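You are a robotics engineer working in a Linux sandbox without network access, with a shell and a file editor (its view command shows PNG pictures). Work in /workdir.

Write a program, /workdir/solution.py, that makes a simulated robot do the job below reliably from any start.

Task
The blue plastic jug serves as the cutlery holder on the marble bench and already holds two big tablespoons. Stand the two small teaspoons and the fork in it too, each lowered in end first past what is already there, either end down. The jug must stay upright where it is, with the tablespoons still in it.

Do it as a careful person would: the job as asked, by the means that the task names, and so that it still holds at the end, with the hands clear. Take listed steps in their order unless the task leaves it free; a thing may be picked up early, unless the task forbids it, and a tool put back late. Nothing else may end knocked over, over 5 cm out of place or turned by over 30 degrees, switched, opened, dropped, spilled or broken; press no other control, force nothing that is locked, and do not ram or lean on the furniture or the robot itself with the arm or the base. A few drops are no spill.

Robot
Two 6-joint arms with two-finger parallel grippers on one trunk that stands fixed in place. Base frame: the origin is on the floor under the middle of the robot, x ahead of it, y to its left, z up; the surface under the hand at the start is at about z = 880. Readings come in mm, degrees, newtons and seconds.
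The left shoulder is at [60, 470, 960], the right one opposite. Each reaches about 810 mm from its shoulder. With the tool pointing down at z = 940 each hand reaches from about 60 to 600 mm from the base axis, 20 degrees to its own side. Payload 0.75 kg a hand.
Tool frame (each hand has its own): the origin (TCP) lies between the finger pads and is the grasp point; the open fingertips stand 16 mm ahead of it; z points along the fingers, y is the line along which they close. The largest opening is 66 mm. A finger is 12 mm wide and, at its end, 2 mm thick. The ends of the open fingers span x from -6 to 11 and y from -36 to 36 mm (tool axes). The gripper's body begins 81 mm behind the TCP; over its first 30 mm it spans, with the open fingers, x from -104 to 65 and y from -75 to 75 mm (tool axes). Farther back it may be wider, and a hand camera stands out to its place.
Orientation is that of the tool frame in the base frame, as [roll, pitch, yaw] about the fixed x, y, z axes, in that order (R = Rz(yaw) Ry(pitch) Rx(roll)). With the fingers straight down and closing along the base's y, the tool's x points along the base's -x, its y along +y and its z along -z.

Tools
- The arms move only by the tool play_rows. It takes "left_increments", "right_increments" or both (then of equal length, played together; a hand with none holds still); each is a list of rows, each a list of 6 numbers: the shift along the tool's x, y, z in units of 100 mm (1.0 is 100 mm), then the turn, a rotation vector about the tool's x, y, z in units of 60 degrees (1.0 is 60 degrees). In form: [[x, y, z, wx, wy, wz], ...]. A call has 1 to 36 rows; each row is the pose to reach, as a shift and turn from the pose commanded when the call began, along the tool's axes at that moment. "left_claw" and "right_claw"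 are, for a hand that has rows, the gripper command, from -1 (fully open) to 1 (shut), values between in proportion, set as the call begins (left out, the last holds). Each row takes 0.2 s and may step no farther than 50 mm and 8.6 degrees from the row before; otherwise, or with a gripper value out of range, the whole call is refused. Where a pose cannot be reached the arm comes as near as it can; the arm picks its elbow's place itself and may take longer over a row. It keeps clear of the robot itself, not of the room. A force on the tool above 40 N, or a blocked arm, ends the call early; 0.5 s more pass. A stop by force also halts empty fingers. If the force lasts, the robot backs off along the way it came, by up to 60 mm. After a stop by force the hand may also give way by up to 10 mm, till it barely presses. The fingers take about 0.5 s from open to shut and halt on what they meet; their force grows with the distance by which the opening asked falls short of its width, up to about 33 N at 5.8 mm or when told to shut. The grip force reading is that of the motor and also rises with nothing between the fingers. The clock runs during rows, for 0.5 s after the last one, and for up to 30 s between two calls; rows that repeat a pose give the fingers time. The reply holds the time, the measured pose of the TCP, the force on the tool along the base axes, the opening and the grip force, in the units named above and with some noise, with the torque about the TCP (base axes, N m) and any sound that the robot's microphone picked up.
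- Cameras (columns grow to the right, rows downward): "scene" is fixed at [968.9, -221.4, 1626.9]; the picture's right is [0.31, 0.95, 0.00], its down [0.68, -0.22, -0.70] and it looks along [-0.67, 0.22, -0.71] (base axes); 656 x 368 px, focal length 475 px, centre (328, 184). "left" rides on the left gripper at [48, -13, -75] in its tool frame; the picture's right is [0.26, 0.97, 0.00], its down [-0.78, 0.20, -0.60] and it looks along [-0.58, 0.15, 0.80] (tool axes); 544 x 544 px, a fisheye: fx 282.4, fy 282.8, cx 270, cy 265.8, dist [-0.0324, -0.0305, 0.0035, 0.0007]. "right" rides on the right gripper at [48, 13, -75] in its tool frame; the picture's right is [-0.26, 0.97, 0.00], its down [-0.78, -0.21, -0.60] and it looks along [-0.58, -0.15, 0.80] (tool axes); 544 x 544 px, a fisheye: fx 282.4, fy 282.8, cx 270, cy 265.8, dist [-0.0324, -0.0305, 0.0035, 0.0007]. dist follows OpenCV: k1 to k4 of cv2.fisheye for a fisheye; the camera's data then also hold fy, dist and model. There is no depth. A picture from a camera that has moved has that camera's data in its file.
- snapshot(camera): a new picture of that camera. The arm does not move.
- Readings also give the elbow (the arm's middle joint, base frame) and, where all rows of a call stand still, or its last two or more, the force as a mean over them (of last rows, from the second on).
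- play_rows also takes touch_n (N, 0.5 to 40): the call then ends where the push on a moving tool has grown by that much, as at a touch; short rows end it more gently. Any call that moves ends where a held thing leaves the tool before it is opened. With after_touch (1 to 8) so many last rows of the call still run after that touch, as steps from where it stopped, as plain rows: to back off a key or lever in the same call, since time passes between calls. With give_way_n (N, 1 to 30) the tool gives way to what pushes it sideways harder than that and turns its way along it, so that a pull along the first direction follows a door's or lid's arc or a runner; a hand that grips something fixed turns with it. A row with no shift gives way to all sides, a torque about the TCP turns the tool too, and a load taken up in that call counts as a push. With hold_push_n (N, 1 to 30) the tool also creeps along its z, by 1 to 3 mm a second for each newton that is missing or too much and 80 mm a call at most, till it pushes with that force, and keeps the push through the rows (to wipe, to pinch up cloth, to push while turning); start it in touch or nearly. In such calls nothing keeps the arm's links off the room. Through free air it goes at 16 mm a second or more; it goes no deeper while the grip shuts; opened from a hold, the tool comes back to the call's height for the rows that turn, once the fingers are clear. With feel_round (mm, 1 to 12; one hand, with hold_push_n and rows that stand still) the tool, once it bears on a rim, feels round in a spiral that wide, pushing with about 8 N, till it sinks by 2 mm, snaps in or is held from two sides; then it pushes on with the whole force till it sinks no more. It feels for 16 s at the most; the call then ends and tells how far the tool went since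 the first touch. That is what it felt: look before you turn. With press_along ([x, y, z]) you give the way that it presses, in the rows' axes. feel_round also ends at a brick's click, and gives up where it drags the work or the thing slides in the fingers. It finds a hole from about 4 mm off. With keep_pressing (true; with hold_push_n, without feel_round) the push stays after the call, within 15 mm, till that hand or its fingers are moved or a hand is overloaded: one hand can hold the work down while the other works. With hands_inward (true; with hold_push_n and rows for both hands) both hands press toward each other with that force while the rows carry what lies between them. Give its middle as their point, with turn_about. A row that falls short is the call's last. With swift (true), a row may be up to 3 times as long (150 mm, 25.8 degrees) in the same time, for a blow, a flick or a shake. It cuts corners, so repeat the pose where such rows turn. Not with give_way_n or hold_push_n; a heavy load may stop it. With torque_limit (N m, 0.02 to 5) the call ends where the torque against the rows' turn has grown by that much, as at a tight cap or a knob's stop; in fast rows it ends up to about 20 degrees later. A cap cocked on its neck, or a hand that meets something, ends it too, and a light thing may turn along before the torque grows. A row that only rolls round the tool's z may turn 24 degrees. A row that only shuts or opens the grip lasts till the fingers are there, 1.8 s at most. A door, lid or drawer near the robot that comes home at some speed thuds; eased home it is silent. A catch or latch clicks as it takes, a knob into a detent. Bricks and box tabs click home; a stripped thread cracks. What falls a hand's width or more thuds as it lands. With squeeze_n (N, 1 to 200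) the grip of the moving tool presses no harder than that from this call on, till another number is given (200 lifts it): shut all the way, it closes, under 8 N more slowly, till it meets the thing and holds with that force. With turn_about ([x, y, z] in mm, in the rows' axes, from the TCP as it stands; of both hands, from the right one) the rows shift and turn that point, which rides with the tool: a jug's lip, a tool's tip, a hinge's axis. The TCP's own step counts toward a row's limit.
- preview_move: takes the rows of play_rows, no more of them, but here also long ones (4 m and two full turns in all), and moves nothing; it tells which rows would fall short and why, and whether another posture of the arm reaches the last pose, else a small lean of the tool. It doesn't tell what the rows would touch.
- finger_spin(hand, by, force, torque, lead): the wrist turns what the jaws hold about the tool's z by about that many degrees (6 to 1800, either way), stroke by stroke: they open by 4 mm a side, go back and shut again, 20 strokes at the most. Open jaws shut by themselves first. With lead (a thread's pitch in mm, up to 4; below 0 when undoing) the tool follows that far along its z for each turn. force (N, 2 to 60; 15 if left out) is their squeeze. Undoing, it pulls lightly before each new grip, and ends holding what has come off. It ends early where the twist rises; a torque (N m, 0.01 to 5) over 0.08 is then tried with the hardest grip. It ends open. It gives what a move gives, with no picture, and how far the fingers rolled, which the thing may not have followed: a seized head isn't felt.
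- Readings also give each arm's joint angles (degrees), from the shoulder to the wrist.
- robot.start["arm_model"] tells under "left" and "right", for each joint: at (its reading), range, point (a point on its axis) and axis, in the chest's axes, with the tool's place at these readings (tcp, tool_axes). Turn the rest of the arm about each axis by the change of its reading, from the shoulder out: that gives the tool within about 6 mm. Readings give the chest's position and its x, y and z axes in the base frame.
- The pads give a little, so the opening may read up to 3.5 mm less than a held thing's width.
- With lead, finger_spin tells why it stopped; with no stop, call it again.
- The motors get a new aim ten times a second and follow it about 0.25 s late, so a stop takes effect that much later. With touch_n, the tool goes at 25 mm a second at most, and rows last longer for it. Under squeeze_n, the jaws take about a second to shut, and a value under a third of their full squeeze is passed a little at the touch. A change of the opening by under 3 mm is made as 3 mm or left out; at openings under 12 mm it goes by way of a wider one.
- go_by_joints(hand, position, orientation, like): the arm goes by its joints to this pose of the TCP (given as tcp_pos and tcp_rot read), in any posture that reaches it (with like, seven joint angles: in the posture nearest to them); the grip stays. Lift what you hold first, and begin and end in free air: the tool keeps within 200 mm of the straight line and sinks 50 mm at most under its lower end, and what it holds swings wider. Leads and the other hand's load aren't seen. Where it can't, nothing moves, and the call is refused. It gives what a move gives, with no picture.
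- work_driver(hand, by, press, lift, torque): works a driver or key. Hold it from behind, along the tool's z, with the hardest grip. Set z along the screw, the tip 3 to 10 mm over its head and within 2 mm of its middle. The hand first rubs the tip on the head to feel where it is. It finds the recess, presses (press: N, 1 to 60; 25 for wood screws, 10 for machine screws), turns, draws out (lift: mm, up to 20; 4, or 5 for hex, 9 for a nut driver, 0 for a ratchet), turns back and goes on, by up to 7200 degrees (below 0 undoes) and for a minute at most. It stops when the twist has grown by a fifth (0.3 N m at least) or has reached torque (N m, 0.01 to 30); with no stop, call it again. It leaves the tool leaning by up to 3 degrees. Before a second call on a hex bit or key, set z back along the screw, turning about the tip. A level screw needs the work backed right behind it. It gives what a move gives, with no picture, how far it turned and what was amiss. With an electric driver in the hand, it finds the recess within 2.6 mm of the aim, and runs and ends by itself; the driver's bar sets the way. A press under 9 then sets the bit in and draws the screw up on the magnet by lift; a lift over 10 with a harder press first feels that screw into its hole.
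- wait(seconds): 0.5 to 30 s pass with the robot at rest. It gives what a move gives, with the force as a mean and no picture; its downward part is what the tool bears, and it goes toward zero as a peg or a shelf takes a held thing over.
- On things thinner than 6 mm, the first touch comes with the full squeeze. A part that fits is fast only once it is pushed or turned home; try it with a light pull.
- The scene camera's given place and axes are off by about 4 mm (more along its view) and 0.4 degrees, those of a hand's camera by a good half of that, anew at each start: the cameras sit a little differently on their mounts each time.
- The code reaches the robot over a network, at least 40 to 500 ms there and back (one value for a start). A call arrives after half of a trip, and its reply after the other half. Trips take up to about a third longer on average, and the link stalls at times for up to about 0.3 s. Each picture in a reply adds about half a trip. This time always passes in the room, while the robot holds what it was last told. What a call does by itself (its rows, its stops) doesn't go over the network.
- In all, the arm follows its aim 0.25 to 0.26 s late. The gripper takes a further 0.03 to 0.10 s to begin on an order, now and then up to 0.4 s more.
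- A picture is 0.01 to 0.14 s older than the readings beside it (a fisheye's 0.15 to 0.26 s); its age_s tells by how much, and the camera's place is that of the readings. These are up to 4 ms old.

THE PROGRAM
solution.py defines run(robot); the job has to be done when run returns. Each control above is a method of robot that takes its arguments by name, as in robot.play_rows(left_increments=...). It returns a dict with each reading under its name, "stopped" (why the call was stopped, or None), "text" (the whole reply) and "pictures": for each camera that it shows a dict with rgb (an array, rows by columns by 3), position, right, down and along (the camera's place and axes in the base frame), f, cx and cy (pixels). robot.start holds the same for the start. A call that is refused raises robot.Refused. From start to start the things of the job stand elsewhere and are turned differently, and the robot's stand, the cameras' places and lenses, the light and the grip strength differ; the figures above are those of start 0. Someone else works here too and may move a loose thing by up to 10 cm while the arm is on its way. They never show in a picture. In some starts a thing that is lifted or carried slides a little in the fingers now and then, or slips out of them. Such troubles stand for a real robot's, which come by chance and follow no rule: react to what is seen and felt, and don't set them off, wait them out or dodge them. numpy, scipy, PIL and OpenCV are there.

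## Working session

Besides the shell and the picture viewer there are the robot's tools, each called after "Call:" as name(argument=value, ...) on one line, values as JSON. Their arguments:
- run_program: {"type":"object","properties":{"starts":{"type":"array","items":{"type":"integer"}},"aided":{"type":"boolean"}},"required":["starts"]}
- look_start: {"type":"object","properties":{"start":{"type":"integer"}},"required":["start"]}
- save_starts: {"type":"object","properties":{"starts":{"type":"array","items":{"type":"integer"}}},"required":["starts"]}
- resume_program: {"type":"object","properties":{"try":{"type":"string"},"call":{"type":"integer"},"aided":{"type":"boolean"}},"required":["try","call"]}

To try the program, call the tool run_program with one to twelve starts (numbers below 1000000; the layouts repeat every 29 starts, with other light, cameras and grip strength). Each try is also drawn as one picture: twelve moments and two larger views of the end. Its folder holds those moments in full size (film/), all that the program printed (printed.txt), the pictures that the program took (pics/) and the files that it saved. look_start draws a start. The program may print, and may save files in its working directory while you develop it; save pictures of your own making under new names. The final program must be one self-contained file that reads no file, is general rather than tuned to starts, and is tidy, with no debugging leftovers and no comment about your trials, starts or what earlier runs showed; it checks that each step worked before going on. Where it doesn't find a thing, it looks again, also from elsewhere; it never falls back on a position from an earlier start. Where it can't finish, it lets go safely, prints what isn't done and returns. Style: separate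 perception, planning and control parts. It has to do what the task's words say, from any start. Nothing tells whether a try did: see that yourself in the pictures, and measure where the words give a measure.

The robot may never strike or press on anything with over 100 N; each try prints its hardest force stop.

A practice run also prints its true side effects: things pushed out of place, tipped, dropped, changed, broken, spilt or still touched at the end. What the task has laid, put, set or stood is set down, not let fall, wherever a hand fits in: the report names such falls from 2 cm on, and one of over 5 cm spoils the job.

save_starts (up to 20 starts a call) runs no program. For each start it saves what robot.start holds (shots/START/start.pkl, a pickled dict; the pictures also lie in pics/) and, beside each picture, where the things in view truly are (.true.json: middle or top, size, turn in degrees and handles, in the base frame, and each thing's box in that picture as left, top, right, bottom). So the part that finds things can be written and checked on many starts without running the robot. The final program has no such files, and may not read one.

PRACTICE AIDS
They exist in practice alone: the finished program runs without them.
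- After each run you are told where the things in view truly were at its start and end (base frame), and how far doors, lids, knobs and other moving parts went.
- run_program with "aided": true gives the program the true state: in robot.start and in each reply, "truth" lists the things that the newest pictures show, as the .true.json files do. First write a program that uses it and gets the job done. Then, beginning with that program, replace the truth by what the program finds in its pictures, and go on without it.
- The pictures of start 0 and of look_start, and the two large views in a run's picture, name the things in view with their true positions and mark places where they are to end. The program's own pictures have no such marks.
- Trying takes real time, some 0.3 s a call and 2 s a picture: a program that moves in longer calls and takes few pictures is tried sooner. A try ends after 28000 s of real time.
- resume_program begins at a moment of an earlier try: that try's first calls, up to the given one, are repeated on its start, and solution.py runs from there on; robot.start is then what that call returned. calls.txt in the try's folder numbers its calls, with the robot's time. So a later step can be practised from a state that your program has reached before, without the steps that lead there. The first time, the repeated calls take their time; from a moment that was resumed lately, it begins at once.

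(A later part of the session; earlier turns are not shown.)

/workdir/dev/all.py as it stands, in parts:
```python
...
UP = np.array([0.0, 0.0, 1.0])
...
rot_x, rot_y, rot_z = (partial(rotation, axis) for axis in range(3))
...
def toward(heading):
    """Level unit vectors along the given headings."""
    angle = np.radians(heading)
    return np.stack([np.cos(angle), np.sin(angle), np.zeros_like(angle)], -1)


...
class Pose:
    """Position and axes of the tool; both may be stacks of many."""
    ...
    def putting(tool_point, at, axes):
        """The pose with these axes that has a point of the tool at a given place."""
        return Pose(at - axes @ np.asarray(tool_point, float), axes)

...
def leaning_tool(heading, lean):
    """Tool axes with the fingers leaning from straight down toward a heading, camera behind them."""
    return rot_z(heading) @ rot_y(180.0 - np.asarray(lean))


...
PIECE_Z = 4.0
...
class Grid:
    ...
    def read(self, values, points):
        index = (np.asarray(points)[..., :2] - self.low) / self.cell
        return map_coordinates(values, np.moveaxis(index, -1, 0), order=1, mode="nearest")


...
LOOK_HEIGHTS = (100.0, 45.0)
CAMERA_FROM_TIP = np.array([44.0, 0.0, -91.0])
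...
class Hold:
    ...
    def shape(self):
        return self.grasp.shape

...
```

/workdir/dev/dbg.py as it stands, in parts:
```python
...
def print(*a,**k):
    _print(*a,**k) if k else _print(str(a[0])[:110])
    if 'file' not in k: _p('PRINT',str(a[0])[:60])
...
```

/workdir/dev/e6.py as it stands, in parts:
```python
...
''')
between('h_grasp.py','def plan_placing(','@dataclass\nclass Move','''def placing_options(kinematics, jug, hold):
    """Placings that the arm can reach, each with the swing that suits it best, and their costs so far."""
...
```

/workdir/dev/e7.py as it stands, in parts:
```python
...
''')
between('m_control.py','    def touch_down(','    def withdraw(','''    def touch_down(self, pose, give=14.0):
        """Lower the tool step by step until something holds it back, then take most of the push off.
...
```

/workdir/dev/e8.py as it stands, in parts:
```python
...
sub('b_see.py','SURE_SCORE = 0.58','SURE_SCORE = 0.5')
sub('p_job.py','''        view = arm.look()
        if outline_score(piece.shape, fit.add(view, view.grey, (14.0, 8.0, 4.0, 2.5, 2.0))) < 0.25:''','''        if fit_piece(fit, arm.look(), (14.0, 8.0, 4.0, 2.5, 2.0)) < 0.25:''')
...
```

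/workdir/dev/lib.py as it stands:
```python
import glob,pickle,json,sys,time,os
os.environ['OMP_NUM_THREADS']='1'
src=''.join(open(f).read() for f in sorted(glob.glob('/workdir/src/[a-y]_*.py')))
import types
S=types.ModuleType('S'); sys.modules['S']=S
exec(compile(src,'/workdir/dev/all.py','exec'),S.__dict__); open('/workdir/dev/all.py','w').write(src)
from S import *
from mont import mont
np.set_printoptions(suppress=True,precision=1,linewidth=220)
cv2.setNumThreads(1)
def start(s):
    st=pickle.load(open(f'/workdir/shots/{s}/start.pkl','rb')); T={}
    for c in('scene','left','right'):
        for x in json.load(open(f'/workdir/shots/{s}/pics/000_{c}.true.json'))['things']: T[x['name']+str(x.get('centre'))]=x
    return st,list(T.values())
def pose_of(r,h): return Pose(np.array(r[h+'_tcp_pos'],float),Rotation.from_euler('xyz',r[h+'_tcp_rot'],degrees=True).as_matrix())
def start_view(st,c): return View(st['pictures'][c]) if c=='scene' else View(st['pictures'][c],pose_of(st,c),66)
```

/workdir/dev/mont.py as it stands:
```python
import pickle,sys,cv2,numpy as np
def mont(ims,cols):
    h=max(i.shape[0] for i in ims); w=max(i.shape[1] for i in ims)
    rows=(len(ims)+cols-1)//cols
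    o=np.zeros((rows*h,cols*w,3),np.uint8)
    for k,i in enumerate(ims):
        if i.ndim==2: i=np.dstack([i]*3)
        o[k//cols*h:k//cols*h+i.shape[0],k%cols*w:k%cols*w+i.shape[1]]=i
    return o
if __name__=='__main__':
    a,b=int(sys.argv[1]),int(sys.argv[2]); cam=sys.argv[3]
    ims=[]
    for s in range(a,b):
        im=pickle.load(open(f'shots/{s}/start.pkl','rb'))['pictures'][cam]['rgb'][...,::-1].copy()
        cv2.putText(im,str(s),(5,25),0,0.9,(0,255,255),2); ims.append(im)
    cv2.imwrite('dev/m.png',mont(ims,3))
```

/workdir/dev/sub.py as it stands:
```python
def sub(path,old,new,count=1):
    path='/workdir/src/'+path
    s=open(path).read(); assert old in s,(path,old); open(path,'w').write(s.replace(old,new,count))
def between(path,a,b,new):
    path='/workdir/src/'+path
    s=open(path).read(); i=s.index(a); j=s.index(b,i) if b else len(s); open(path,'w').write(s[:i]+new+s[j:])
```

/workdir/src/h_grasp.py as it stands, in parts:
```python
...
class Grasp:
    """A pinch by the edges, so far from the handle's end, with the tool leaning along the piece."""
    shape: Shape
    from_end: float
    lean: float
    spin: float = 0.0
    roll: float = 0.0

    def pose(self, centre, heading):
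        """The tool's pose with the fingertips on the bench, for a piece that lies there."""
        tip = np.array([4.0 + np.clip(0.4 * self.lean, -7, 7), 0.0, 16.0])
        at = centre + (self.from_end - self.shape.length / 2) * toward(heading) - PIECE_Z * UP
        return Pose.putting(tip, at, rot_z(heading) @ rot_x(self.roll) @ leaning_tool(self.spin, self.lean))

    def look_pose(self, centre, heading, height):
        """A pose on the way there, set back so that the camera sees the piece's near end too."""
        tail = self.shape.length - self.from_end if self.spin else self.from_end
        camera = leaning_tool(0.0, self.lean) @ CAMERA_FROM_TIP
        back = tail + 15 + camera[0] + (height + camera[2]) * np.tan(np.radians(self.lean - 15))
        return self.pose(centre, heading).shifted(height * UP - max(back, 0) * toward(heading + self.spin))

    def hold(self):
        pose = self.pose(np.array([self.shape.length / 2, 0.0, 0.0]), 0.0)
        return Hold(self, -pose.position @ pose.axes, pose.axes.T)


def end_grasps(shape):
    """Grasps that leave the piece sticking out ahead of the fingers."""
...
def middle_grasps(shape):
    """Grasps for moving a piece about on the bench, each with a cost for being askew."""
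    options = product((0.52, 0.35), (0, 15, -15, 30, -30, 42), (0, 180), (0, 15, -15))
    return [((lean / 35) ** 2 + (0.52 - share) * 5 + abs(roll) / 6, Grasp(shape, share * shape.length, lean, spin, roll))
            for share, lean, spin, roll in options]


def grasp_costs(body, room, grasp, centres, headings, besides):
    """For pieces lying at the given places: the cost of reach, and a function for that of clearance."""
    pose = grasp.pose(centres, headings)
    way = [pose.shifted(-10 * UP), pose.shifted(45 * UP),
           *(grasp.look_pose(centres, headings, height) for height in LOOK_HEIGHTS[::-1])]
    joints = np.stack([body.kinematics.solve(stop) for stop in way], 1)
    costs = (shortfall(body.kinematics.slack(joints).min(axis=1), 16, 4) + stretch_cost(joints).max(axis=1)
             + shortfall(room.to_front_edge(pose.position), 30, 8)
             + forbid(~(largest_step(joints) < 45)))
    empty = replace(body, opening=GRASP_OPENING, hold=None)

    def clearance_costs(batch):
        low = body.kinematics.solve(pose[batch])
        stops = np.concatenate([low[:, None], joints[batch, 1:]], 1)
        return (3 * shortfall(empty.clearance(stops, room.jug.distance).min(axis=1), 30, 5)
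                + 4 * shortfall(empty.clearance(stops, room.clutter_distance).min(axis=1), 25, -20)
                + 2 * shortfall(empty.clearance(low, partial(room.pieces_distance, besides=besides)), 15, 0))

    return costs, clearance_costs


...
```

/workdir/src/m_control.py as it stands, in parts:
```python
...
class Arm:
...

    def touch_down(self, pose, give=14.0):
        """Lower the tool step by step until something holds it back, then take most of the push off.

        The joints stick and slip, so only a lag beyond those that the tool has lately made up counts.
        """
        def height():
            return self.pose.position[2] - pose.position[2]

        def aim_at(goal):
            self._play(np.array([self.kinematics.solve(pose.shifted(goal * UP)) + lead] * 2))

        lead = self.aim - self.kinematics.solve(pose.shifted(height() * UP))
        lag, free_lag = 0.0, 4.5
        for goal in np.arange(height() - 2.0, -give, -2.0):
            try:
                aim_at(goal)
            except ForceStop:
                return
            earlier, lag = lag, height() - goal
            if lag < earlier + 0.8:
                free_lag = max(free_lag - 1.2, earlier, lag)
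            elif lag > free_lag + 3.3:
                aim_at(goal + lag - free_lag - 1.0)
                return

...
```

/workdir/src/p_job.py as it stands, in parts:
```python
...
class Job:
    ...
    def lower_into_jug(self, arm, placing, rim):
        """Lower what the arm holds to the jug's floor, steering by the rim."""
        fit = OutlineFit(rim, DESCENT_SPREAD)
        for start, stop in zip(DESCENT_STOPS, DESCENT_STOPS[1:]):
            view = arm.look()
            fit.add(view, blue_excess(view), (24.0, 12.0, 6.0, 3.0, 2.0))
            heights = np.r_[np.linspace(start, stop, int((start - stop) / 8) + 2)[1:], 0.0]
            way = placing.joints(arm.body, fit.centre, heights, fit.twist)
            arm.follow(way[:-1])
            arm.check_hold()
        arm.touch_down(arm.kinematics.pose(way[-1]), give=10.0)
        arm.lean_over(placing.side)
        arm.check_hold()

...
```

```bash
cd /workdir; python3 dev/sum.py 021 | cut -c1-300; cut -c1-190 runs/021_start52/trace.txt | grep -v "  rim #\|in jug\|set_sec\|fit_rim" | sed 's/array(//g; s/  */ /g; s/\[ /[/g' | awk '/plan_move right/{f=1} f' | sed -n 1,75p
```

```text
21 r27 p3 dt1 z0 e5|r21 p5 dt-1 z1 e3|r22 p dt-2 z142 e0
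    end: t944 t945 f978 T moved [4, 4] [ 396] calls 238
22 r21 p1 dt-2 z0 e3|r27 p0 dt1 z0 e4|r22 p dt0 z5 e2
    end: t945 t945 f977 T moved [5, 1] [ 552] calls 289
31 r24 p2 dt0 z2 e1|r24 p2 dt-1 z2 e4|r26 p dt0 z0 e-0
    end: t943 t945 f979 T moved [1, 0] [ 510] calls 327
39 !e is nothing in the left hand.|r21 p-2 dt3 z0 e10|r27 p0 dt1 z3 e5|r22 p dt1 z0 e5
    end: t929 t940 f978 T moved [3, 1] [ 526] calls 308
43 r21 p-3 dt1 z1 e8|!e is nothing in the left hand.|r27 p-1 dt-0 z0 e4|r22 p dt-0 z0 e-2
    end: t945 t946 f978 T moved [3, 0] [ 551] calls 310
44 r18 p2 dt4 z153 e12|r27 p-1 dt-1 z1 e7|r26 p dt-2 z7 e9
    end: t943 t945 f979 T moved [2, 1] [ 414] calls 258
52 r18 p2 dt1 z3 e3|r21 p5 dt6 z-1 e-6|!e is nothing in the right hand.|!e is nothing in the right hand.|!e is nothing in the right hand.|!e is nothing in the right hand.|!right arm stopped: stopped in row 3 |!e is nothing in the right hand.|!e is nothing in the right hand.|!e is nothing in the righ
    end: t944 t944 T moved [1, 4] [1302] calls 677
54 r24 p-2 dt5 z2 e5|r27 p0 dt0 z0 e8|r22 p dt-3 z3 e0
    end: t946 t945 f977 T moved [0, 1] [ 426] calls 280
[333] plan_move right c8.8 from100 lean15 spin0 roll-15 f(560,-170,90)0.00 
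[347] track_piece #39 0.59 [539.2 -181.4 876.4 114. 3.4 1.3 -0. ] 
[350] track_piece mid #40 0.80 [539.7 -181. 879. 113.8 4. 1.1 -0.2] 
[362] touch_down err [-0. 1. 7.2] from [-0.1 0.5 14.2]
[362] steps 2.2 1.9 1.7 1.1 0.1 -0.0 -0.0 | F 5 5 6 6 9 12 16 10
[369] touch_down err [-0.4 2.1 4.9] from [-1.2 2. 4.9]
[369] steps -0.0 0.1 -0.0 -0.1 -0.0 | F 6 10 12 14 18 11
[371] grip right 0.0 -> 0.0 F16.6 at [531.6 -171.2 898.2] [3.0, 1.7, 12.1] q[29. 34. 73. 12. 58. -93.] 
[373] grip right 36.0 -> 34.0 F0.0 at [536. -169.7 900. ] [12.3, 5.2, 10.6] q[29. 34. 73. 12. 57. -93.] 
[375] PRINT Setback: there is nothing in the right hand.
[381] find_pieces #41 f(545,-176,111)0.76 t(276,163,87)0.28 t(315,182,126)0.24 t(312,222,126)0.23 (5.3s)
[395] find_pieces #43 f(548,-184,114)0.55 f(508,-141,-66)0.28 t(566,-180,18)0.24 t(487,-224,-141)0.23 (2.7s)
[395] plan_move right c8.5 from100 lean0 spin180 roll-15 f(530,-200,90)0.00 
[403] track_piece #44 0.89 [545.4 -177. 880.4 113.6 2.8 0.8 0. ] 
[406] track_piece mid #45 0.84 [545.6 -176.9 880.7 113.5 2.9 0.7 -0.4] 
[418] touch_down err [0.3 0.3 8.4] from [-0.5 -0.3 11.9]
[418] steps 1.1 0.2 2.2 -0.0 0.1 -0.1 -0.0 | F 5 4 6 10 12 16 16 8
[425] touch_down err [0.1 0.7 6.2] from [-0.5 0.6 6.7]
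[425] steps 0.9 -0.0 -0.0 -0.0 -0.4 -0.0 | F 6 12 14 16 17 18 11
[427] grip right 0.0 -> 0.0 F18.1 at [542.3 -177.5 898.9] [-1.7, -2.2, 10.9] q[33. 36. 69. -6. 60. 101.] 
[429] grip right 36.0 -> 34.3 F0.0 at [545.7 -176.3 900.9] [-6.2, -4.7, 4.2] q[33. 36. 69. -6. 60. 101.] 
[431] PRINT Setback: there is nothing in the right hand.
[435] find_pieces #46 f(550,-174,111)0.83 t(276,163,87)0.26 t(315,182,126)0.23 t(316,216,126)0.22 (5.7s)
[450] find_pieces #48 f(553,-183,114)0.58 t(575,-156,-150)0.24 f(508,-141,-63)0.22 t(607,-156,33)0.19 (2.9s)
[450] plan_move right c9.3 from67 lean0 spin0 roll-15 f(530,-200,90)0.00 
[466] track_piece #49 0.49 [548.4 -181.4 882.6 114.8 1.8 0.9 -0. ] 
[469] track_piece mid #50 0.79 [546.1 -177.3 882.5 114.4 3.8 2.2 -0.1] 
[481] touch_down err [-0.5 1.2 7. ] from [-0. 0.1 13.6]
[481] steps 2.1 2.4 1.4 0.7 -0.0 -0.0 -0.0 | F 7 5 5 6 9 12 17 10
[488] touch_down err [-0.4 1.2 4.4] from [-1.1 0.7 4.5]
[488] steps -0.0 0.1 -0.0 0.1 -0.1 | F 3 5 9 15 18 14
[490] grip right 0.0 -> 0.0 F18.8 at [553.5 -199.7 899. ] [4.7, 2.3, 12.5] q[31. 35. 71. -7. 58. -82.] 
[491] grip right 36.0 -> 34.0 F0.2 at [556.6 -198.1 901.2] [2.4, 0.3, 6.1] q[31. 35. 71. -7. 58. -82.] 
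[493] PRINT Setback: there is nothing in the right hand.
[499] find_pieces #51 f(553,-173,114)0.73 t(276,163,87)0.27 t(315,182,126)0.24 t(316,216,126)0.22 (5.7s)
[514] find_pieces #53 f(556,-184,114)0.55 f(513,-143,-63)0.23 t(582,-156,-150)0.20 t(647,-101,-123)0.19 (2.8s)
[514] plan_move right c9.3 from67 lean0 spin180 roll-15 f(530,-200,90)0.00 
[524] track_piece #54 0.87 [552.2 -173. 880.3 115.8 3. 1.4 -0. ] 
[526] track_piece mid #55 0.87 [554. -172.7 881.3 115.6 3.2 0.4 -0.5] 
[539] touch_down err [1.2 -1.1 7.5] from [0.4 -1.1 14.1]
[539] steps 2.1 0.7 2.2 1.6 -0.0 -0.0 -0.0 | F 6 4 6 6 11 10 17 10
[546] touch_down err [2. -1.7 5.2] from [1.5 -2.2 5.3]
[546] steps 0.1 -0.0 -0.0 -0.0 -0.0 | F 6 12 11 16 17 12
[548] grip right 0.0 -> 0.0 F16.7 at [566.7 -205.8 895.6] [7.9, 5.6, 12.2] q[29. 38. 66. -5. 62. 94.] 
[549] grip right 36.0 -> 34.0 F0.1 at [571.5 -204.2 900.6] [6.4, 2.6, 7.1] q[29. 38. 66. -5. 61. 95.] 
[551] PRINT Setback: there is nothing in the right hand.
[556] find_pieces #56 f(569,-166,123)0.83 t(276,163,87)0.27 t(315,182,126)0.23 t(316,216,126)0.23 (5.6s)
[570] find_pieces #58 f(572,-173,126)0.60 t(503,-197,-165)0.28 f(521,-197,42)0.24 t(618,-136,51)0.19 (3.1s)
[570] plan_move right c11.3 from100 lean0 spin180 roll-15 f(530,-200,90)0.00 
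[579] track_piece #59 0.89 [566.5 -165.2 879.7 125.3 2.8 1.7 0. ] 
[581] track_piece mid #60 0.83 [569.4 -164.6 881.4 125.7 3.2 0.2 0.2] 
[593] touch_down err [0.5 0.5 6.7] from [0. -0.5 12.1]
[593] steps 0.4 1.1 1.3 2.1 0.3 0.2 -0.0 | F 6 5 5 6 4 7 10 9
[601] touch_down err [0.1 -0.1 4.4] from [-0.2 -0.2 4.7]
[601] steps 0.1 -0.0 -0.0 0.3 -0.1 -0.0 | F 1 6 9 12 17 18 9
[603] grip right 0.0 -> 6.5 F23.7 at [566.3 -167.2 897.1] [-11.1, -7.7, 4.2] q[32. 42. 57. -2. 66. 86.] 
[605] call 367 play_rows STOP stopped in row 3 (right hand): the held thing left the tool; the commanded pose is now the []
[606] PRINT Setback: the right arm stopped: stopped in row 3 (right hand
[608] grip right 22.0 -> 22.1 F0.0 at [563.9 -168.1 907.3] [1.2, 0.6, 4.4] q[32. 42. 55. -2. 70. 86.] 
[612] find_pieces #61 f(572,-162,126)0.78 t(276,163,87)0.28 t(315,182,126)0.23 t(316,216,126)0.23 (5.5s)
[626] find_pieces #63 f(575,-168,129)0.60 f(530,-200,36)0.25 t(510,-197,-165)0.24 t(618,-124,39)0.17 (2.9s)
[626] plan_move right c11.9 from100 lean-15 spin0 roll-15 f(530,-230,90)0.00 
[643] track_piece #64 0.52 [572.2 -169.3 882.8 128.5 1.2 1.7 0. ] 
[645] track_piece mid #65 0.67 [569.6 -164.6 883.2 129.4 3.2 2.5 1.1] 
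[658] touch_down err [0.2 1.4 8.5] from [-0.1 0.2 14.8]
[658] steps 3.0 3.1 0.2 0.1 -0.0 -0.0 -0.1 | F 6 6 5 7 10 12 16 10
[664] touch_down err [-0.3 1.8 5.6] from [-0.7 1.7 5.6]
[664] steps -0.0 -0.0 -0.0 -0.0 -0.0 | F 5 7 11 13 18 14
[666] grip right 0.0 -> 0.0 F18.9 at [563.9 -159.4 900.8] [6.3, 6.7, 13.2] q[38. 41. 62. -22. 62. -81.] 
[668] grip right 36.0 -> 34.0 F0.0 at [566.3 -156.7 903.3] [4.6, 3.1, 8.3] q[38. 41. 61. -22. 62. -82.] 
[670] PRINT Setback: there is nothing in the right hand.
[677] find_pieces #66 f(574,-162,126)0.78 t(276,163,87)0.27 t(315,182,126)0.23 t(332,194,126)0.23 (5.4s)
[691] find_pieces #68 f(577,-168,129)0.59 f(498,-218,-138)0.27 t(511,-196,-165)0.26 t(513,-172,-171)0.26 (2.8s)
[691] plan_move right c12.4 from67 lean15 spin180 roll-15 f(500,-200,105)0.00 
[700] track_piece #69 0.91 [573.6 -160.5 882.7 129.6 2.6 1.8 -0. ] 
```

```bash
cd /workdir; for f in runs/01[4-9]_*/trace.txt runs/02*/trace.txt; do awk -v f=$(echo $f | cut -d/ -f2) '/plan_move/{m=$0} /grip .* 0.0 ->/{ if (m !~ /roll0/) {split(m,a,"plan_move"); split($0,b,"->"); print f, a[2], substr(b[2],1,6)} }' $f; done | grep -v 021_start52; grep plan_move runs/020_start23/trace.txt | tail -3; cut -c1-190 runs/021_start52/trace.txt | grep "plan_move\|grip right 0" | sed 's/array(//g; s/  */ /g; s/\[ /[/g' | tail -16 | cut -c1-100
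```

```text
020_start23  right c7.7 from100 lean0 spin180 roll-15 f(530,-170,75)0.00   6.5 F
021_start39  left c11.0 from68 lean15 spin0 roll-15 t(530,460,75)0.00   0.0 F
[  340] plan_move left c11.3 from19 lean48.0 spin0.0 roll0.0  
[  442] plan_move right c7.7 from100 lean0 spin180 roll-15 f(530,-170,75)0.00 
[  497] plan_move right c2.0 from68 lean37.0 spin0.0 roll0.0  
[666] grip right 0.0 -> 0.0 F18.9 at [563.9 -159.4 900.8] [6.3, 6.7, 13.2] q[38. 41. 62. -22. 62. -8
[691] plan_move right c12.4 from67 lean15 spin180 roll-15 f(500,-200,105)0.00 
[726] grip right 0.0 -> 0.0 F18.6 at [595.2 -187.4 902.3] [2.9, 2.1, 10.4] q[33. 44. 56. -18. 65. 90
[748] plan_move right c13.0 from67 lean-30 spin0 roll-15 f(500,-230,105)0.00 (2.1s)
[789] grip right 0.0 -> 0.0 F19.1 at [591.9 -176.4 901.8] [-16.5, -11.3, 5.8] q[39. 45. 58. -38. 64.
[814] plan_move right c17.8 from100 lean15 spin180 roll-15 f(500,-200,105)0.00 
[848] grip right 0.0 -> 0.0 F17.5 at [584.5 -159. 901.9] [8.6, 6.6, 12.9] q[36. 46. 52. -18. 67. 87.
[870] plan_move right c20.2 from67 lean15 spin180 roll-15 f(500,-200,105)0.00 
[902] grip right 0.0 -> 0.0 F18.4 at [612.6 -177.9 900.5] [18.2, 13.0, 2.1] q[32. 49. 47. -15. 67. 7
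[924] plan_move right c19.9 from100 lean-30 spin0 roll-15 f(500,-260,105)0.00 
[966] plan_move right c21.2 from67 lean-30 spin0 roll-15 f(530,-230,90)0.00 
[1007] plan_move right c28.7 from100 lean30 spin180 roll-15 f(500,-230,105)0.00 
[1043] grip right 0.0 -> 6.5 F24.3 at [592.5 -137.4 903. ] [-5.7, -2.4, 7.1] q[41. 47. 54. -33. 61. 
[1105] plan_move right c29.8 from100 lean-30 spin0 roll-15 f(500,-260,105)0.00 
[1147] plan_move right c30.8 from67 lean30 spin180 roll-15 f(500,-230,105)0.00 (2.0s)
[1181] grip right 0.0 -> 0.0 F18.4 at [635.6 -151.1 903.9] [-8.3, -5.3, 0.5] q[35. 52. 44. -24. 60. 
```

```bash
cd /workdir; cat dev/show.py; python3 - <<'E'
import pickle
L=pickle.load(open('runs/021_start52/log.pkl','rb'))
print([(i,l['tag'],l['cam']) for i,l in enumerate(L)][34:47])
E
python3 dev/show.py 021_start52 38 39 40 41
```

```text
import pickle,sys,cv2,numpy as np,glob
sys.path.insert(0,'/workdir/dev')
from mont import mont
ims=[]; crop=False
for a in sys.argv[1:]:
    if a=='crop': crop=True; continue
    if '_' in a: name=a; log=pickle.load(open(f'/workdir/runs/{a}/log.pkl','rb')); continue
    l=log[int(a)]; im=l['pic']['rgb'][...,::-1].copy()
    if im.shape[1]>544: im=cv2.resize(im,None,fx=400/656,fy=400/656,interpolation=cv2.INTER_AREA)
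    elif crop: im=cv2.resize(im[0:300,122:422],(400,400),interpolation=cv2.INTER_CUBIC)
    else: im=cv2.resize(im,(400,400),interpolation=cv2.INTER_AREA)
    cv2.putText(im,f"{name[4:]} #{a} {l.get('tag','')}",(5,18),0,.5,(0,255,255),1); ims.append(im)
cv2.imwrite('/workdir/dev/m.png',mont(ims,min(4,len(ims))))
[(34, 'lower_into_jug', 'left'), (35, 'lower_into_jug', 'left'), (36, 'check', 'left'), (37, 'look', 'left'), (38, 'look', 'right'), (39, 'take', 'right'), (40, 'take', 'right'), (41, 'work', 'scene'), (42, 'look', 'right'), (43, 'look', 'right'), (44, 'take', 'right'), (45, 'take', 'right'), (46, 'work', 'scene')]
```

View /workdir/dev/m.png

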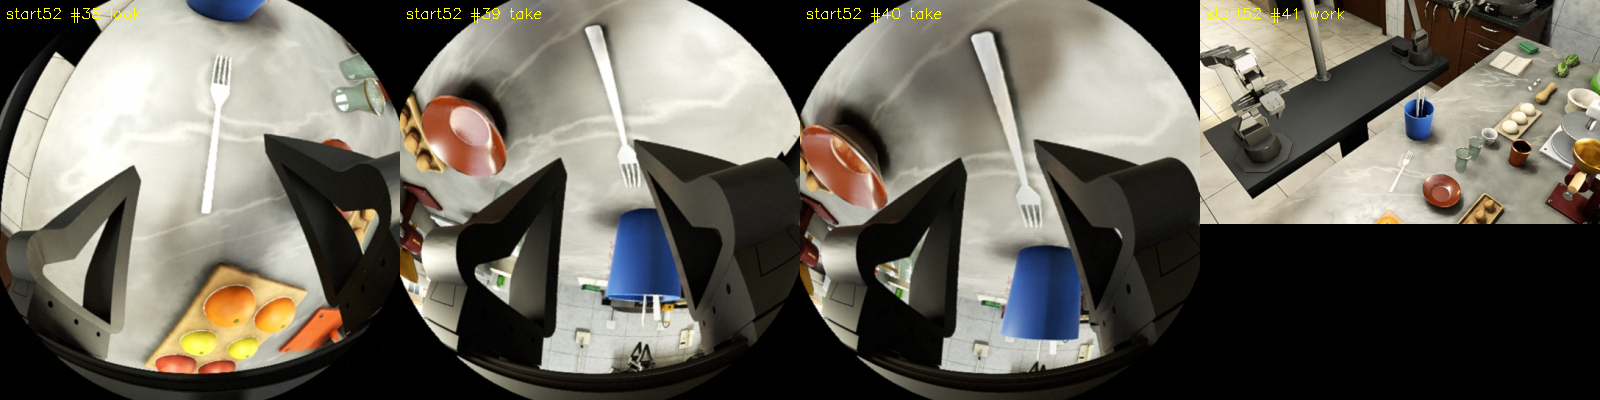

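```bash
cd /workdir; cut -c1-190 runs/021_start43/trace.txt | grep -v "  rim #\|in jug\|set_sec\|fit_rim" | sed 's/array(//g; s/  */ /g; s/\[ /[/g' | grep -B12 -A10 "nothing in"; cut -c1-190 runs/021_start39/trace.txt | grep -v "  rim #\|set_sec\|fit_rim\|steps\|track" | sed 's/array(//g; s/  */ /g; s/\[ /[/g' | grep "plan_move\|in jug\|placed\|held"
```

```text
[190] grip left 22.0 -> 22.0 F0.1 at [451.8 -56.7 997.1] [-11.0, 10.0, -5.2] q[45. 45. 43. 34. 63. 127.] 
[190] placed [-0. -21. 4.] side 270.0 swing [-12.7 -9.7 0. ] c13.3
[199] new_side 270.0 
[199] PRINT A teaspoon stands in the jug.
[202] find_pieces #19 t(508,193,-108)0.59 f(532,265,72)0.24 f(655,332,90)0.24 t(444,161,177)0.21 (2.8s)
[202] plan_move left c11.0 from68 lean0 spin0 roll0 t(350,190,60)0.00 
[218] track_piece #20 0.62 [507.6 192.9 882.9 251.9 0.2 -0.9 0. ] 
[221] track_piece mid #21 0.56 [511.2 191.8 883.6 252.5 -0.4 -2.6 0.3] 
[235] touch_down err [0.6 1. 5.8] from [1. 1. 12.3]
[235] steps -0.2 1.9 1.7 0.7 1.2 0.8 0.5 -0.1 | F 1 -1 1 1 1 1 1 3 -5
[237] grip left 0.0 -> 0.0 F25.6 at [509.6 186.8 901.2] [17.8, -11.5, 0.8] q[32. 41. 58. 1. 83. -76.] 
[240] grip left 36.0 -> 36.0 F0.0 at [509.7 186.7 901.4] [-2.2, 0.6, -1.0] q[32. 41. 58. 1. 83. -76.] 
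[242] PRINT Setback: there is nothing in the left hand.
[248] find_pieces #22 f(456,-267,-108)0.67 t(518,182,-111)0.50 f(256,200,90)0.34 t(436,512,51)0.29 (5.5s)
[271] find_pieces #24 t(508,188,-108)0.87 t(479,358,51)0.26 t(599,235,-177)0.20 f(529,259,75)0.20 (2.6s)
[271] plan_move left c9.7 from68 lean0 spin180 roll0 t(350,190,45)0.00 
[279] track_piece #25 0.66 [513.8 198.9 881.4 251.5 2.3 -1.3 0. ] 
[282] track_piece mid #26 0.40 [515.1 193.6 880.6 249.9 0.1 -2.1 -1.7] 
[296] touch_down err [0.9 0.8 4.2] from [-0.1 -0.1 13.5]
[296] steps 3.4 1.3 1.3 1.2 2.1 -0.0 -0.0 -0.0 | F 5 6 3 5 6 8 13 15 8
[298] grip left 0.0 -> 6.8 F32.8 at [515.7 196. 896.7] [2.2, -1.8, 10.0] q[30. 41. 59. 1. 82. 102.] 
[301] held #27 w 6.8 model [514.7 196.7 913.9] true-model [0.3 -5.7 -1.9] dyaw-1 dtilt-2 [908.0, 917.0] jug [449.0, -32.0]
[329] touch_down err [1.9 -1.3 1.3] from [1.1 -0.7 14. ]
[23] in jug tablespoon r41 side190 z971 [880.0, 1061.0] tilt95
[23] in jug tablespoon r30 side210 z964 [884.0, 1045.0] tilt117
[26] plan_move left c11.0 from68 lean15 spin0 roll-15 t(530,460,75)0.00 
[88] in jug tablespoon r41 side190 z971 [880.0, 1061.0] tilt95
[88] in jug tablespoon r30 side210 z964 [884.0, 1045.0] tilt117
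[91] plan_move left c4.1 from19 lean48.0 spin0.0 roll0.0 
[129] held #10 w 10.5 model [396.8 208.5 938.1] true-model [0.2 -6.5 -2.1] dyaw0 dtilt-2 [932.0, 940.0] jug [470.0, 40.0]
[146] held #12 w 10.5 model [502.6 70.6 1076.5] true-model [-7.6 -12.6 -2.5] dyaw-1 dtilt2 [1011.0, 1138.0] jug []
[172] held #18 w 10.5 model [511.5 54.1 951.4] true-model [-7.5 -11.1 -5.4] dyaw0 dtilt3 [884.0, 1008.0] jug [470.0, 40.0]
[174] placed [21. 0. 4.] side 0.0 swing [-11.4 -11.2 0. ] c5.7
[181] in jug teaspoon r38 side3 z945 [884.0, 1007.0] tilt79
[181] in jug tablespoon r41 side190 z971 [880.0, 1061.0] tilt95
[181] in jug tablespoon r30 side210 z964 [884.0, 1045.0] tilt117
[185] plan_move left c8.6 from68 lean15 spin180 roll0 t(470,310,30)0.00 
[219] held #23 w 6.8 model [543. 215.9 925.8] true-model [-1. -5.9 1.2] dyaw3 dtilt-3 [923.0, 930.0] jug []
[246] plan_move left c4.3 from19 lean48.0 spin0.0 roll0.0 
[287] held #27 w 10.2 model [473. 306.6 937.2] true-model [-1. -4.6 -3.2] dyaw1 dtilt-3 [929.0, 939.0] jug []
[298] held #29 w 10.2 model [473. 23.7 1080.3] true-model [-2. -4.7 1.7] dyaw2 dtilt3 [1019.0, 1144.0] jug [470.0, 40.0]
[325] held #35 w 10.2 model [492.6 10.3 949.3] true-model [-2.6 -3.3 -0.3] dyaw4 dtilt1 [887.0, 1011.0] jug [470.0, 40.0]
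[327] placed [9.2 -25.4 4. ] side 290.0 swing [-11.3 -11.3 0. ] c4.3
[334] in jug teaspoon r38 side3 z945 [884.0, 1007.0] tilt79
[334] in jug teaspoon r40 side300 z946 [884.0, 1008.0] tilt81
[334] in jug tablespoon r41 side190 z971 [880.0, 1061.0] tilt95
[334] in jug tablespoon r28 side207 z964 [882.0, 1046.0] tilt116
[343] plan_move right c11.7 from100 lean0 spin0 roll0 f(410,-170,-60)0.00 
[373] held #40 w 6.2 model [398.1 -230.4 924.1] true-model [-0.1 -4.6 1.9] dyaw4 dtilt-0 [921.0, 930.0] jug [470.0, 40.0]
[403] plan_move left c8.4 from68 lean48.0 spin0.0 roll0.0 
[444] held #44 w 7.8 model [417.3 -163. 897.4] true-model [-7.3 -8. 12.6] dyaw0 dtilt-3 [903.0, 918.0] jug []
[456] held #46 w 7.8 model [476.2 106.4 1122.6] true-model [-7.2 -10.4 5.4] dyaw-2 dtilt1 [1035.0, 1222.0] jug []
[465] held #51 w 7.8 model [488.5 82.5 993.4] true-model [-5.5 -11.5 2.6] dyaw-1 dtilt1 [900.0, 1093.0] jug [470.0, 40.0]
[482] held #52 w 7.8 model [494.1 88. 977.2] true-model [-6.1 -11. 2.8] dyaw-1 dtilt1 [884.0, 1077.0] jug [470.0, 40.0]
[485] placed [11. 19.1 4. ] side 60.0 swing [-11.4 -11.2 0. ] c6.8
[494] in jug teaspoon r14 side300 z929 [880.0, 979.0] tilt131
[494] in jug teaspoon r28 side244 z940 [879.0, 1001.0] tilt103
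[494] in jug fork r43 side49 z978 [883.0, 1073.0] tilt78
[494] in jug tablespoon r41 side191 z971 [880.0, 1061.0] tilt94
[494] in jug tablespoon r27 side207 z963 [884.0, 1042.0] tilt119
```

```bash
cd /workdir/dev; cat > /tmp/ed.py <<'E'
import sys; sys.path.insert(0,'/workdir/dev')
from sub import *
between('h_grasp.py','''    """A pinch by the edges, so far''','''    def hold(self):''','''    """A pinch by the edges, so far from the handle's end, with the tool leaning along the piece.

    To spare the arm some reach the tool may come rolled about the piece.  Little of that is left at
    the bench, where the higher finger would pass over the thin handle.
    """
    shape: Shape
    from_end: float
    lean: float
    spin: float = 0.0
    roll: float = 0.0

    def pose(self, centre, heading, height=0.0, back=0.0):
        """The tool's pose for a piece that lies there, with the fingertips on the bench or so far up and back."""
        tip = np.array([4.0 + np.clip(0.4 * self.lean, -7, 7), 0.0, 16.0])
        frame = rot_z(heading) @ rot_x(self.roll * np.interp(height, [0, LOOK_HEIGHTS[0]], [0.25, 1])) @ rot_z(self.spin)
        at = centre + (self.from_end - self.shape.length / 2) * toward(heading) - PIECE_Z * UP
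        return Pose.putting(tip, at + frame @ [-back, 0.0, height], frame @ leaning_tool(0.0, self.lean))

    def look_pose(self, centre, heading, height):
        """A pose on the way there, set back so that the camera sees the piece's near end too."""
        tail = self.shape.length - self.from_end if self.spin else self.from_end
        camera = leaning_tool(0.0, self.lean) @ CAMERA_FROM_TIP
        back = tail + 15 + camera[0] + (height + camera[2]) * np.tan(np.radians(self.lean - 15))
        return self.pose(centre, heading, height, max(back, 0.0))

''')
between('h_grasp.py','''    options = product((0.52, 0.35)''','''

def grasp_costs''','''    options = product((0.52, 0.35), (0, 15, -15, 30, -30, 42), (0, 180), (0, 16, -16, 30, -30))
    return [((lean / 35) ** 2 + (0.52 - share) * 5 + (roll / 13) ** 2, Grasp(shape, share * shape.length, lean, spin, roll))
            for share, lean, spin, roll in options]
''')
sub('m_control.py','''    def touch_down(self, pose, give=14.0):
        """Lower the tool step by step until something holds it back, then take most of the push off.

        The joints stick and slip, so only a lag beyond those that the tool has lately made up counts.
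        """''','''    def touch_down(self, pose, give=14.0, push=7.0):
        """Lower the tool step by step until something holds it back, then take most of the push off.

        The joints stick and slip, so only a lag beyond those that the tool has lately made up counts,
        and only once the upward force reads as much as `push`.
        """''')
sub('m_control.py','''            elif lag > free_lag + 3.3:''','''            elif lag > free_lag + 3.3 and self.reading[self.hand + "_ft_force"][2] > push:''')
sub('p_job.py','give=10.0)','give=10.0, push=2.0)')
E
python3 /tmp/ed.py; cd /workdir; dev/build.sh dev/dbg.py; cat > dev/t_td.py <<'E'
import sys,re,glob
for a in sys.argv[1:]:
  for d in sorted(glob.glob(f'/workdir/runs/{a}_*')):
    L=open(d+'/trace.txt').read().replace('[ ','[').split('\n')
    for i,l in enumerate(L):
        if 'steps' in l and '| F' in l:
            F=[float(x) for x in l.split('| F')[1].split()]
            jug=any('placed' in k for k in L[i:i+5])
            if len(F)>2 and F[-2]<(5 if jug else 9): print(d[14:],'JUG' if jug else 'bench',L[i-1].split('err')[1][:20],l.split('steps')[1][-70:], [k.split('dtilt')[1][:22] for k in L[i+1:i+2] if 'held' in k])
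E
python3 dev/t_td.py 019 020 021
```

```text
1803 solution.py
019_start11 bench  [-0.9 -1.1  7.4] fr  0.1 1.8 0.7 0.6 1.7 1.8 0.8 0.3 0.1 -0.1 | F 2 2 2 1 2 1 2 3 4 7 -2 []
019_start12 bench  [1.  -0.4  4.5] fro  3.8 2.3 1.7 1.7 0.1 0.1 0.1 0.1 | F 5 6 5 5 6 7 8 7 6 []
019_start12 bench  [-0.2  0.3  3.4] fr  4.6 -0.0 -0.5 -0.3 -0.4 0.1 | F -0 -2 -1 0 -0 1 -1 []
019_start13 bench  [0.6 -1.2  2.8] fro  0.5 0.5 0.1 0.3 2.1 2.8 1.1 -0.1 0.1 -0.1 | F 4 4 5 5 6 6 6 5 8 8 5 []
019_start14 JUG  [0.4 1.8 3.4] from  .6 2.4 2.7 -0.1 3.4 1.4 0.6 -0.0 -0.2 | F 4 3 4 4 4 4 4 4 3 4 4 4 4 -3 ['2 [884.0, 1009.0] jug ']
019_start18 bench  [-0.5  1.6  4.2] fr 2 1.4 1.8 0.2 0.6 2.3 0.1 0.2 -0.0 | F -1 -2 -1 -0 1 1 2 2 2 4 3 3 4 0 []
019_start18 bench  [0.6  0.5 10.3] fro  1.7 -0.0 1.9 1.4 0.3 0.2 1.1 | F -1 0 0 1 1 2 2 -1 []
019_start18 bench  [0.4 7.1 4.2] from   3.1 1.3 -0.0 -0.1 -0.2 0.6 | F 2 1 2 -0 2 2 1 []
019_start8 JUG  [1.5 -0.3  1. ] fro  3.4 0.5 0.9 0.9 0.6 2.4 -0.0 -0.1 -0.3 | F 7 7 4 7 7 6 7 5 5 1 8 1 -7 ['-7 [884.0, 1072.0] jug']
020_start11 bench  [1.5 -0.9 -0.7] fro 0.9 1.3 1.5 1.8 4.6 -0.0 0.2 0.6 -0.0 -0.0 | F 4 5 5 5 5 6 5 5 7 8 8 6 []
020_start22 bench  [3.4 -2.6 -0. ] fro  0.3 2.6 -0.2 0.2 0.1 -0.0 | F 0 1 2 0 2 3 1 []
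020_start24 JUG  [-0.   0.7 -4.7] fr  2.3 2.9 1.6 1.5 0.5 1.9 1.6 1.6 | F 6 6 6 6 6 6 6 5 5 6 5 5 5 4 6 4 2 ['-1 [884.0, 1007.0] jug']
020_start24 bench  [-1.7 -1.1  2.3] fr  1.8 1.8 1.6 1.8 3.0 0.8 -0.0 0.2 -0.0 | F 6 6 6 5 5 6 6 8 8 8 []
020_start26 bench  [-0.  -0.2  2.3] fr  1.2 0.1 -0.1 0.1 -0.1 0.1 | F 2 5 6 6 8 7 5 []
020_start27 JUG  [3.  -0.9 15.6] fro  0.7 5.0 1.0 1.8 1.0 2.9 2.1 0.3 -0.0 -0.1 | F 6 5 6 5 6 6 6 6 6 4 -5 ['-3 [886.0, 1078.0] jug']
021_start31 JUG  [-0.1  1.9 -0.3] fr 2.0 -0.1 2.4 0.3 1.7 1.5 1.5 0.7 | F 4 2 3 3 3 1 3 3 3 3 2 1 2 2 2 3 3 ['0 [884.0, 1076.0] jug ']
021_start39 bench  [1.1 -0.   0.6] fro  2.0 3.4 1.1 1.2 2.5 2.2 1.6 -0.0 0.2 -0.0 | F 5 6 4 6 6 6 5 6 7 8 6 []
021_start43 bench  [0.6 1.  5.8] from   -0.2 1.9 1.7 0.7 1.2 0.8 0.5 -0.1 | F 1 -1 1 1 1 1 1 3 -5 []
021_start43 bench  [1.1 -0.4 -3.9] fro .2 1.3 2.0 1.4 1.3 3.1 0.1 -0.0 -0.0 0.1 | F 5 5 6 4 5 6 5 6 6 6 7 8 4 []
021_start44 JUG  [1.2  0.5 12.4] fro  1.2 2.1 3.2 2.1 2.3 -0.2 -0.3 0.3 | F 5 4 4 4 3 3 2 4 -2 []
021_start52 bench  [0.3 -1.7  6.9] fro  -0.2 0.2 -0.0 -0.1 -0.0 | F 1 1 3 4 6 1 []
021_start52 bench  [1.1 -2.3  4.5] fro  1.2 0.6 -0.0 -0.0 -0.0 -0.1 | F 0 -2 4 5 5 7 2 []
021_start52 bench  [0.3 -0.4 11.4] fro  -0.0 -0.1 -0.0 -0.0 -0.1 | F 5 6 6 7 8 2 []
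021_start54 JUG  [-0.1  0.2  8.2] fr 3.0 0.4 2.9 2.8 2.7 2.2 -0.0 -0.2 0.1 | F 7 5 6 6 7 6 6 6 5 6 5 2 4 -3 ['0 [884.0, 1008.0] jug ']
021_start54 bench  [-1.7 -1.6  0.5] fr  1.9 2.0 2.7 2.2 1.6 2.4 0.5 -0.0 0.1 -0.0 | F 5 6 6 7 5 6 6 7 7 8 4 []
```

```bash
cd /workdir; cat > dev/t_moved.py <<'E'
import sys,glob,pickle,numpy as np
for a in sys.argv[1:]:
  for d in sorted(glob.glob(f'/workdir/runs/{a}_*')):
    try: L=pickle.load(open(d+'/log.pkl','rb'))
    except: continue
    seen={}; out=[]
    for i,l in enumerate(L):
        for t in l['truth'] or []:
            if 'centre' not in t: continue
            c=np.array(t['centre']); S=seen.setdefault(t['name'],[])
            if t['name'] in('teaspoon','fork') and c[2]>890: continue
            if not S or min(np.linalg.norm(c-s) for s in S)>14:
                n={'teaspoon':2,'tablespoon':2,'dough ball':3}.get(t['name'],1)
                if len(S)>=n and t['name'] in('teaspoon','fork','measuring jug'): out.append(f"{t['name'][:3]}#{i}{l['tag'][:4]}({c[0]:.0f},{c[1]:.0f})")
                S.append(c)
    T=open(d+'/trace.txt').read(); import re
    spots=[tuple(map(int,m)) for m in re.findall(r'plan_move.* [tf]\((-?\d+),(-?\d+),',T)]
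    out=[o for o in out if not any(np.hypot(*(np.array(eval(o[o.index('('):]))-s))<25 for s in spots)]
    if out: print(d[14:],out)
E
python3 dev/t_moved.py 017 018 019 020 021; cd dev; python3 t_plan.py 23 24;  python3 t_plan.py 10 11;  python3 t_plan.py 14 15
```

```text
019_start17 ['for#33work(311,-294)']
021_start52 ['for#86work(596,-147)', 'for#113work(609,-125)']
23 e344 | t R(l11.5) l48 c8.2/8.2  s 153 r24 w16 l9 g-2 E35 | t R(l13.0) l48 c8.7/8.7  s-127 r24 w16 l9 g-3 E35 | f R(r8.5) r37 c3.5/3.4 U s -77 r26 w16 l7 g9 E59 7s
10 e269 | t l48 c6.1/6.1  s 174 r21 w16 l10 g1 E45 | t R(l9.1) l48 c5.1/5.1  s 104 r27 w16 l7 g3 E51 | f r37 c8.7/8.6  s-126 r26 w16 l7 g-2 E36 3s
14 e257 | t r48 c9.3/6.1  s-121 r21 w16 l10 g-3 E48 | t R(l13.9) l37 c10.3/10.3  s 109 r27 w16 l7 g-1 E46 | f r48 c4.4/4.4 U s-171 r22 w16 l8 g4 E56 5s
```

```bash
cd /workdir; cut -c1-190 runs/019_start17/trace.txt | grep -v "  rim #\|in jug\|set_sec\|fit_rim\|steps" | sed 's/array(//g; s/  */ /g; s/\[ /[/g' | awk '/find_pieces #3[0-9]/{f=1} f' | head -16; grep -m1 find_pieces runs/019_start17/trace.txt; grep -c . runs/019_start17/calls.txt; grep Setback runs/019_start17/printed.txt
```

```text
[276] find_pieces #33 f(315,-294,-180)0.75 t(428,570,51)0.31 f(254,45,-12)0.26 t(635,290,0)0.21 (4.4s)
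[294] find_pieces #35 f(300,-285,177)0.63 f(236,-250,87)0.20 t(230,-356,-96)0.19 t(521,-311,81)0.17 (2.4s)
[294] plan_move right c4.8 from118 lean48.0 spin180.0 roll0.0 
[303] track_piece #36 0.48 [298.2 -329.5 875.7 175.7 -3. -0.8 0. ] 
[306] fit_piece mid #37 0.24 [277. -323.1 871.1 182.3 -3.6 8.2 2.6] 
[306] PRINT Setback: the fork was lost from view.
[311] find_pieces #38 f(315,-294,-180)0.75 t(428,570,51)0.32 t(635,290,0)0.22 t(214,53,168)0.22 (4.7s)
[328] find_pieces #40 f(298,-287,177)0.71 f(508,-399,81)0.31 f(236,-255,84)0.25 f(228,-388,-90)0.25 (2.6s)
[328] plan_move right c5.5 from118 lean43.0 spin180.0 roll0.0 
[338] track_piece #41 0.49 [298.7 -326.4 875.3 175.5 -2.7 -1.5 0. ] 
[340] fit_piece mid #42 0.21 [278.1 -321.7 866.7 176.5 -0.2 6.9 -2.2] 
[340] PRINT Setback: the fork was lost from view.
[345] find_pieces #43 f(315,-294,-180)0.77 t(428,570,51)0.32 f(252,45,-12)0.25 f(664,381,93)0.22 (4.6s)
[362] find_pieces #45 f(298,-288,177)0.70 f(229,-388,-93)0.22 f(235,-265,84)0.20 t(507,-398,81)0.18 (2.4s)
[362] plan_move right c5.7 from68 lean43.0 spin0.0 roll0.0 
[376] track_piece #46 0.87 [316.2 -280.2 877.7 177.4 -0. -7.3 -0. ] 
[   11] find_pieces #0 f(315,-280,-180)0.74 t(278,334,-171)0.34 t(462,296,0)0.32 t(430,571,48)0.30 (4.2s)
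260
Setback: the fork is not in the fingers.
Setback: the fork was lost from view.
Setback: the fork was lost from view.
```

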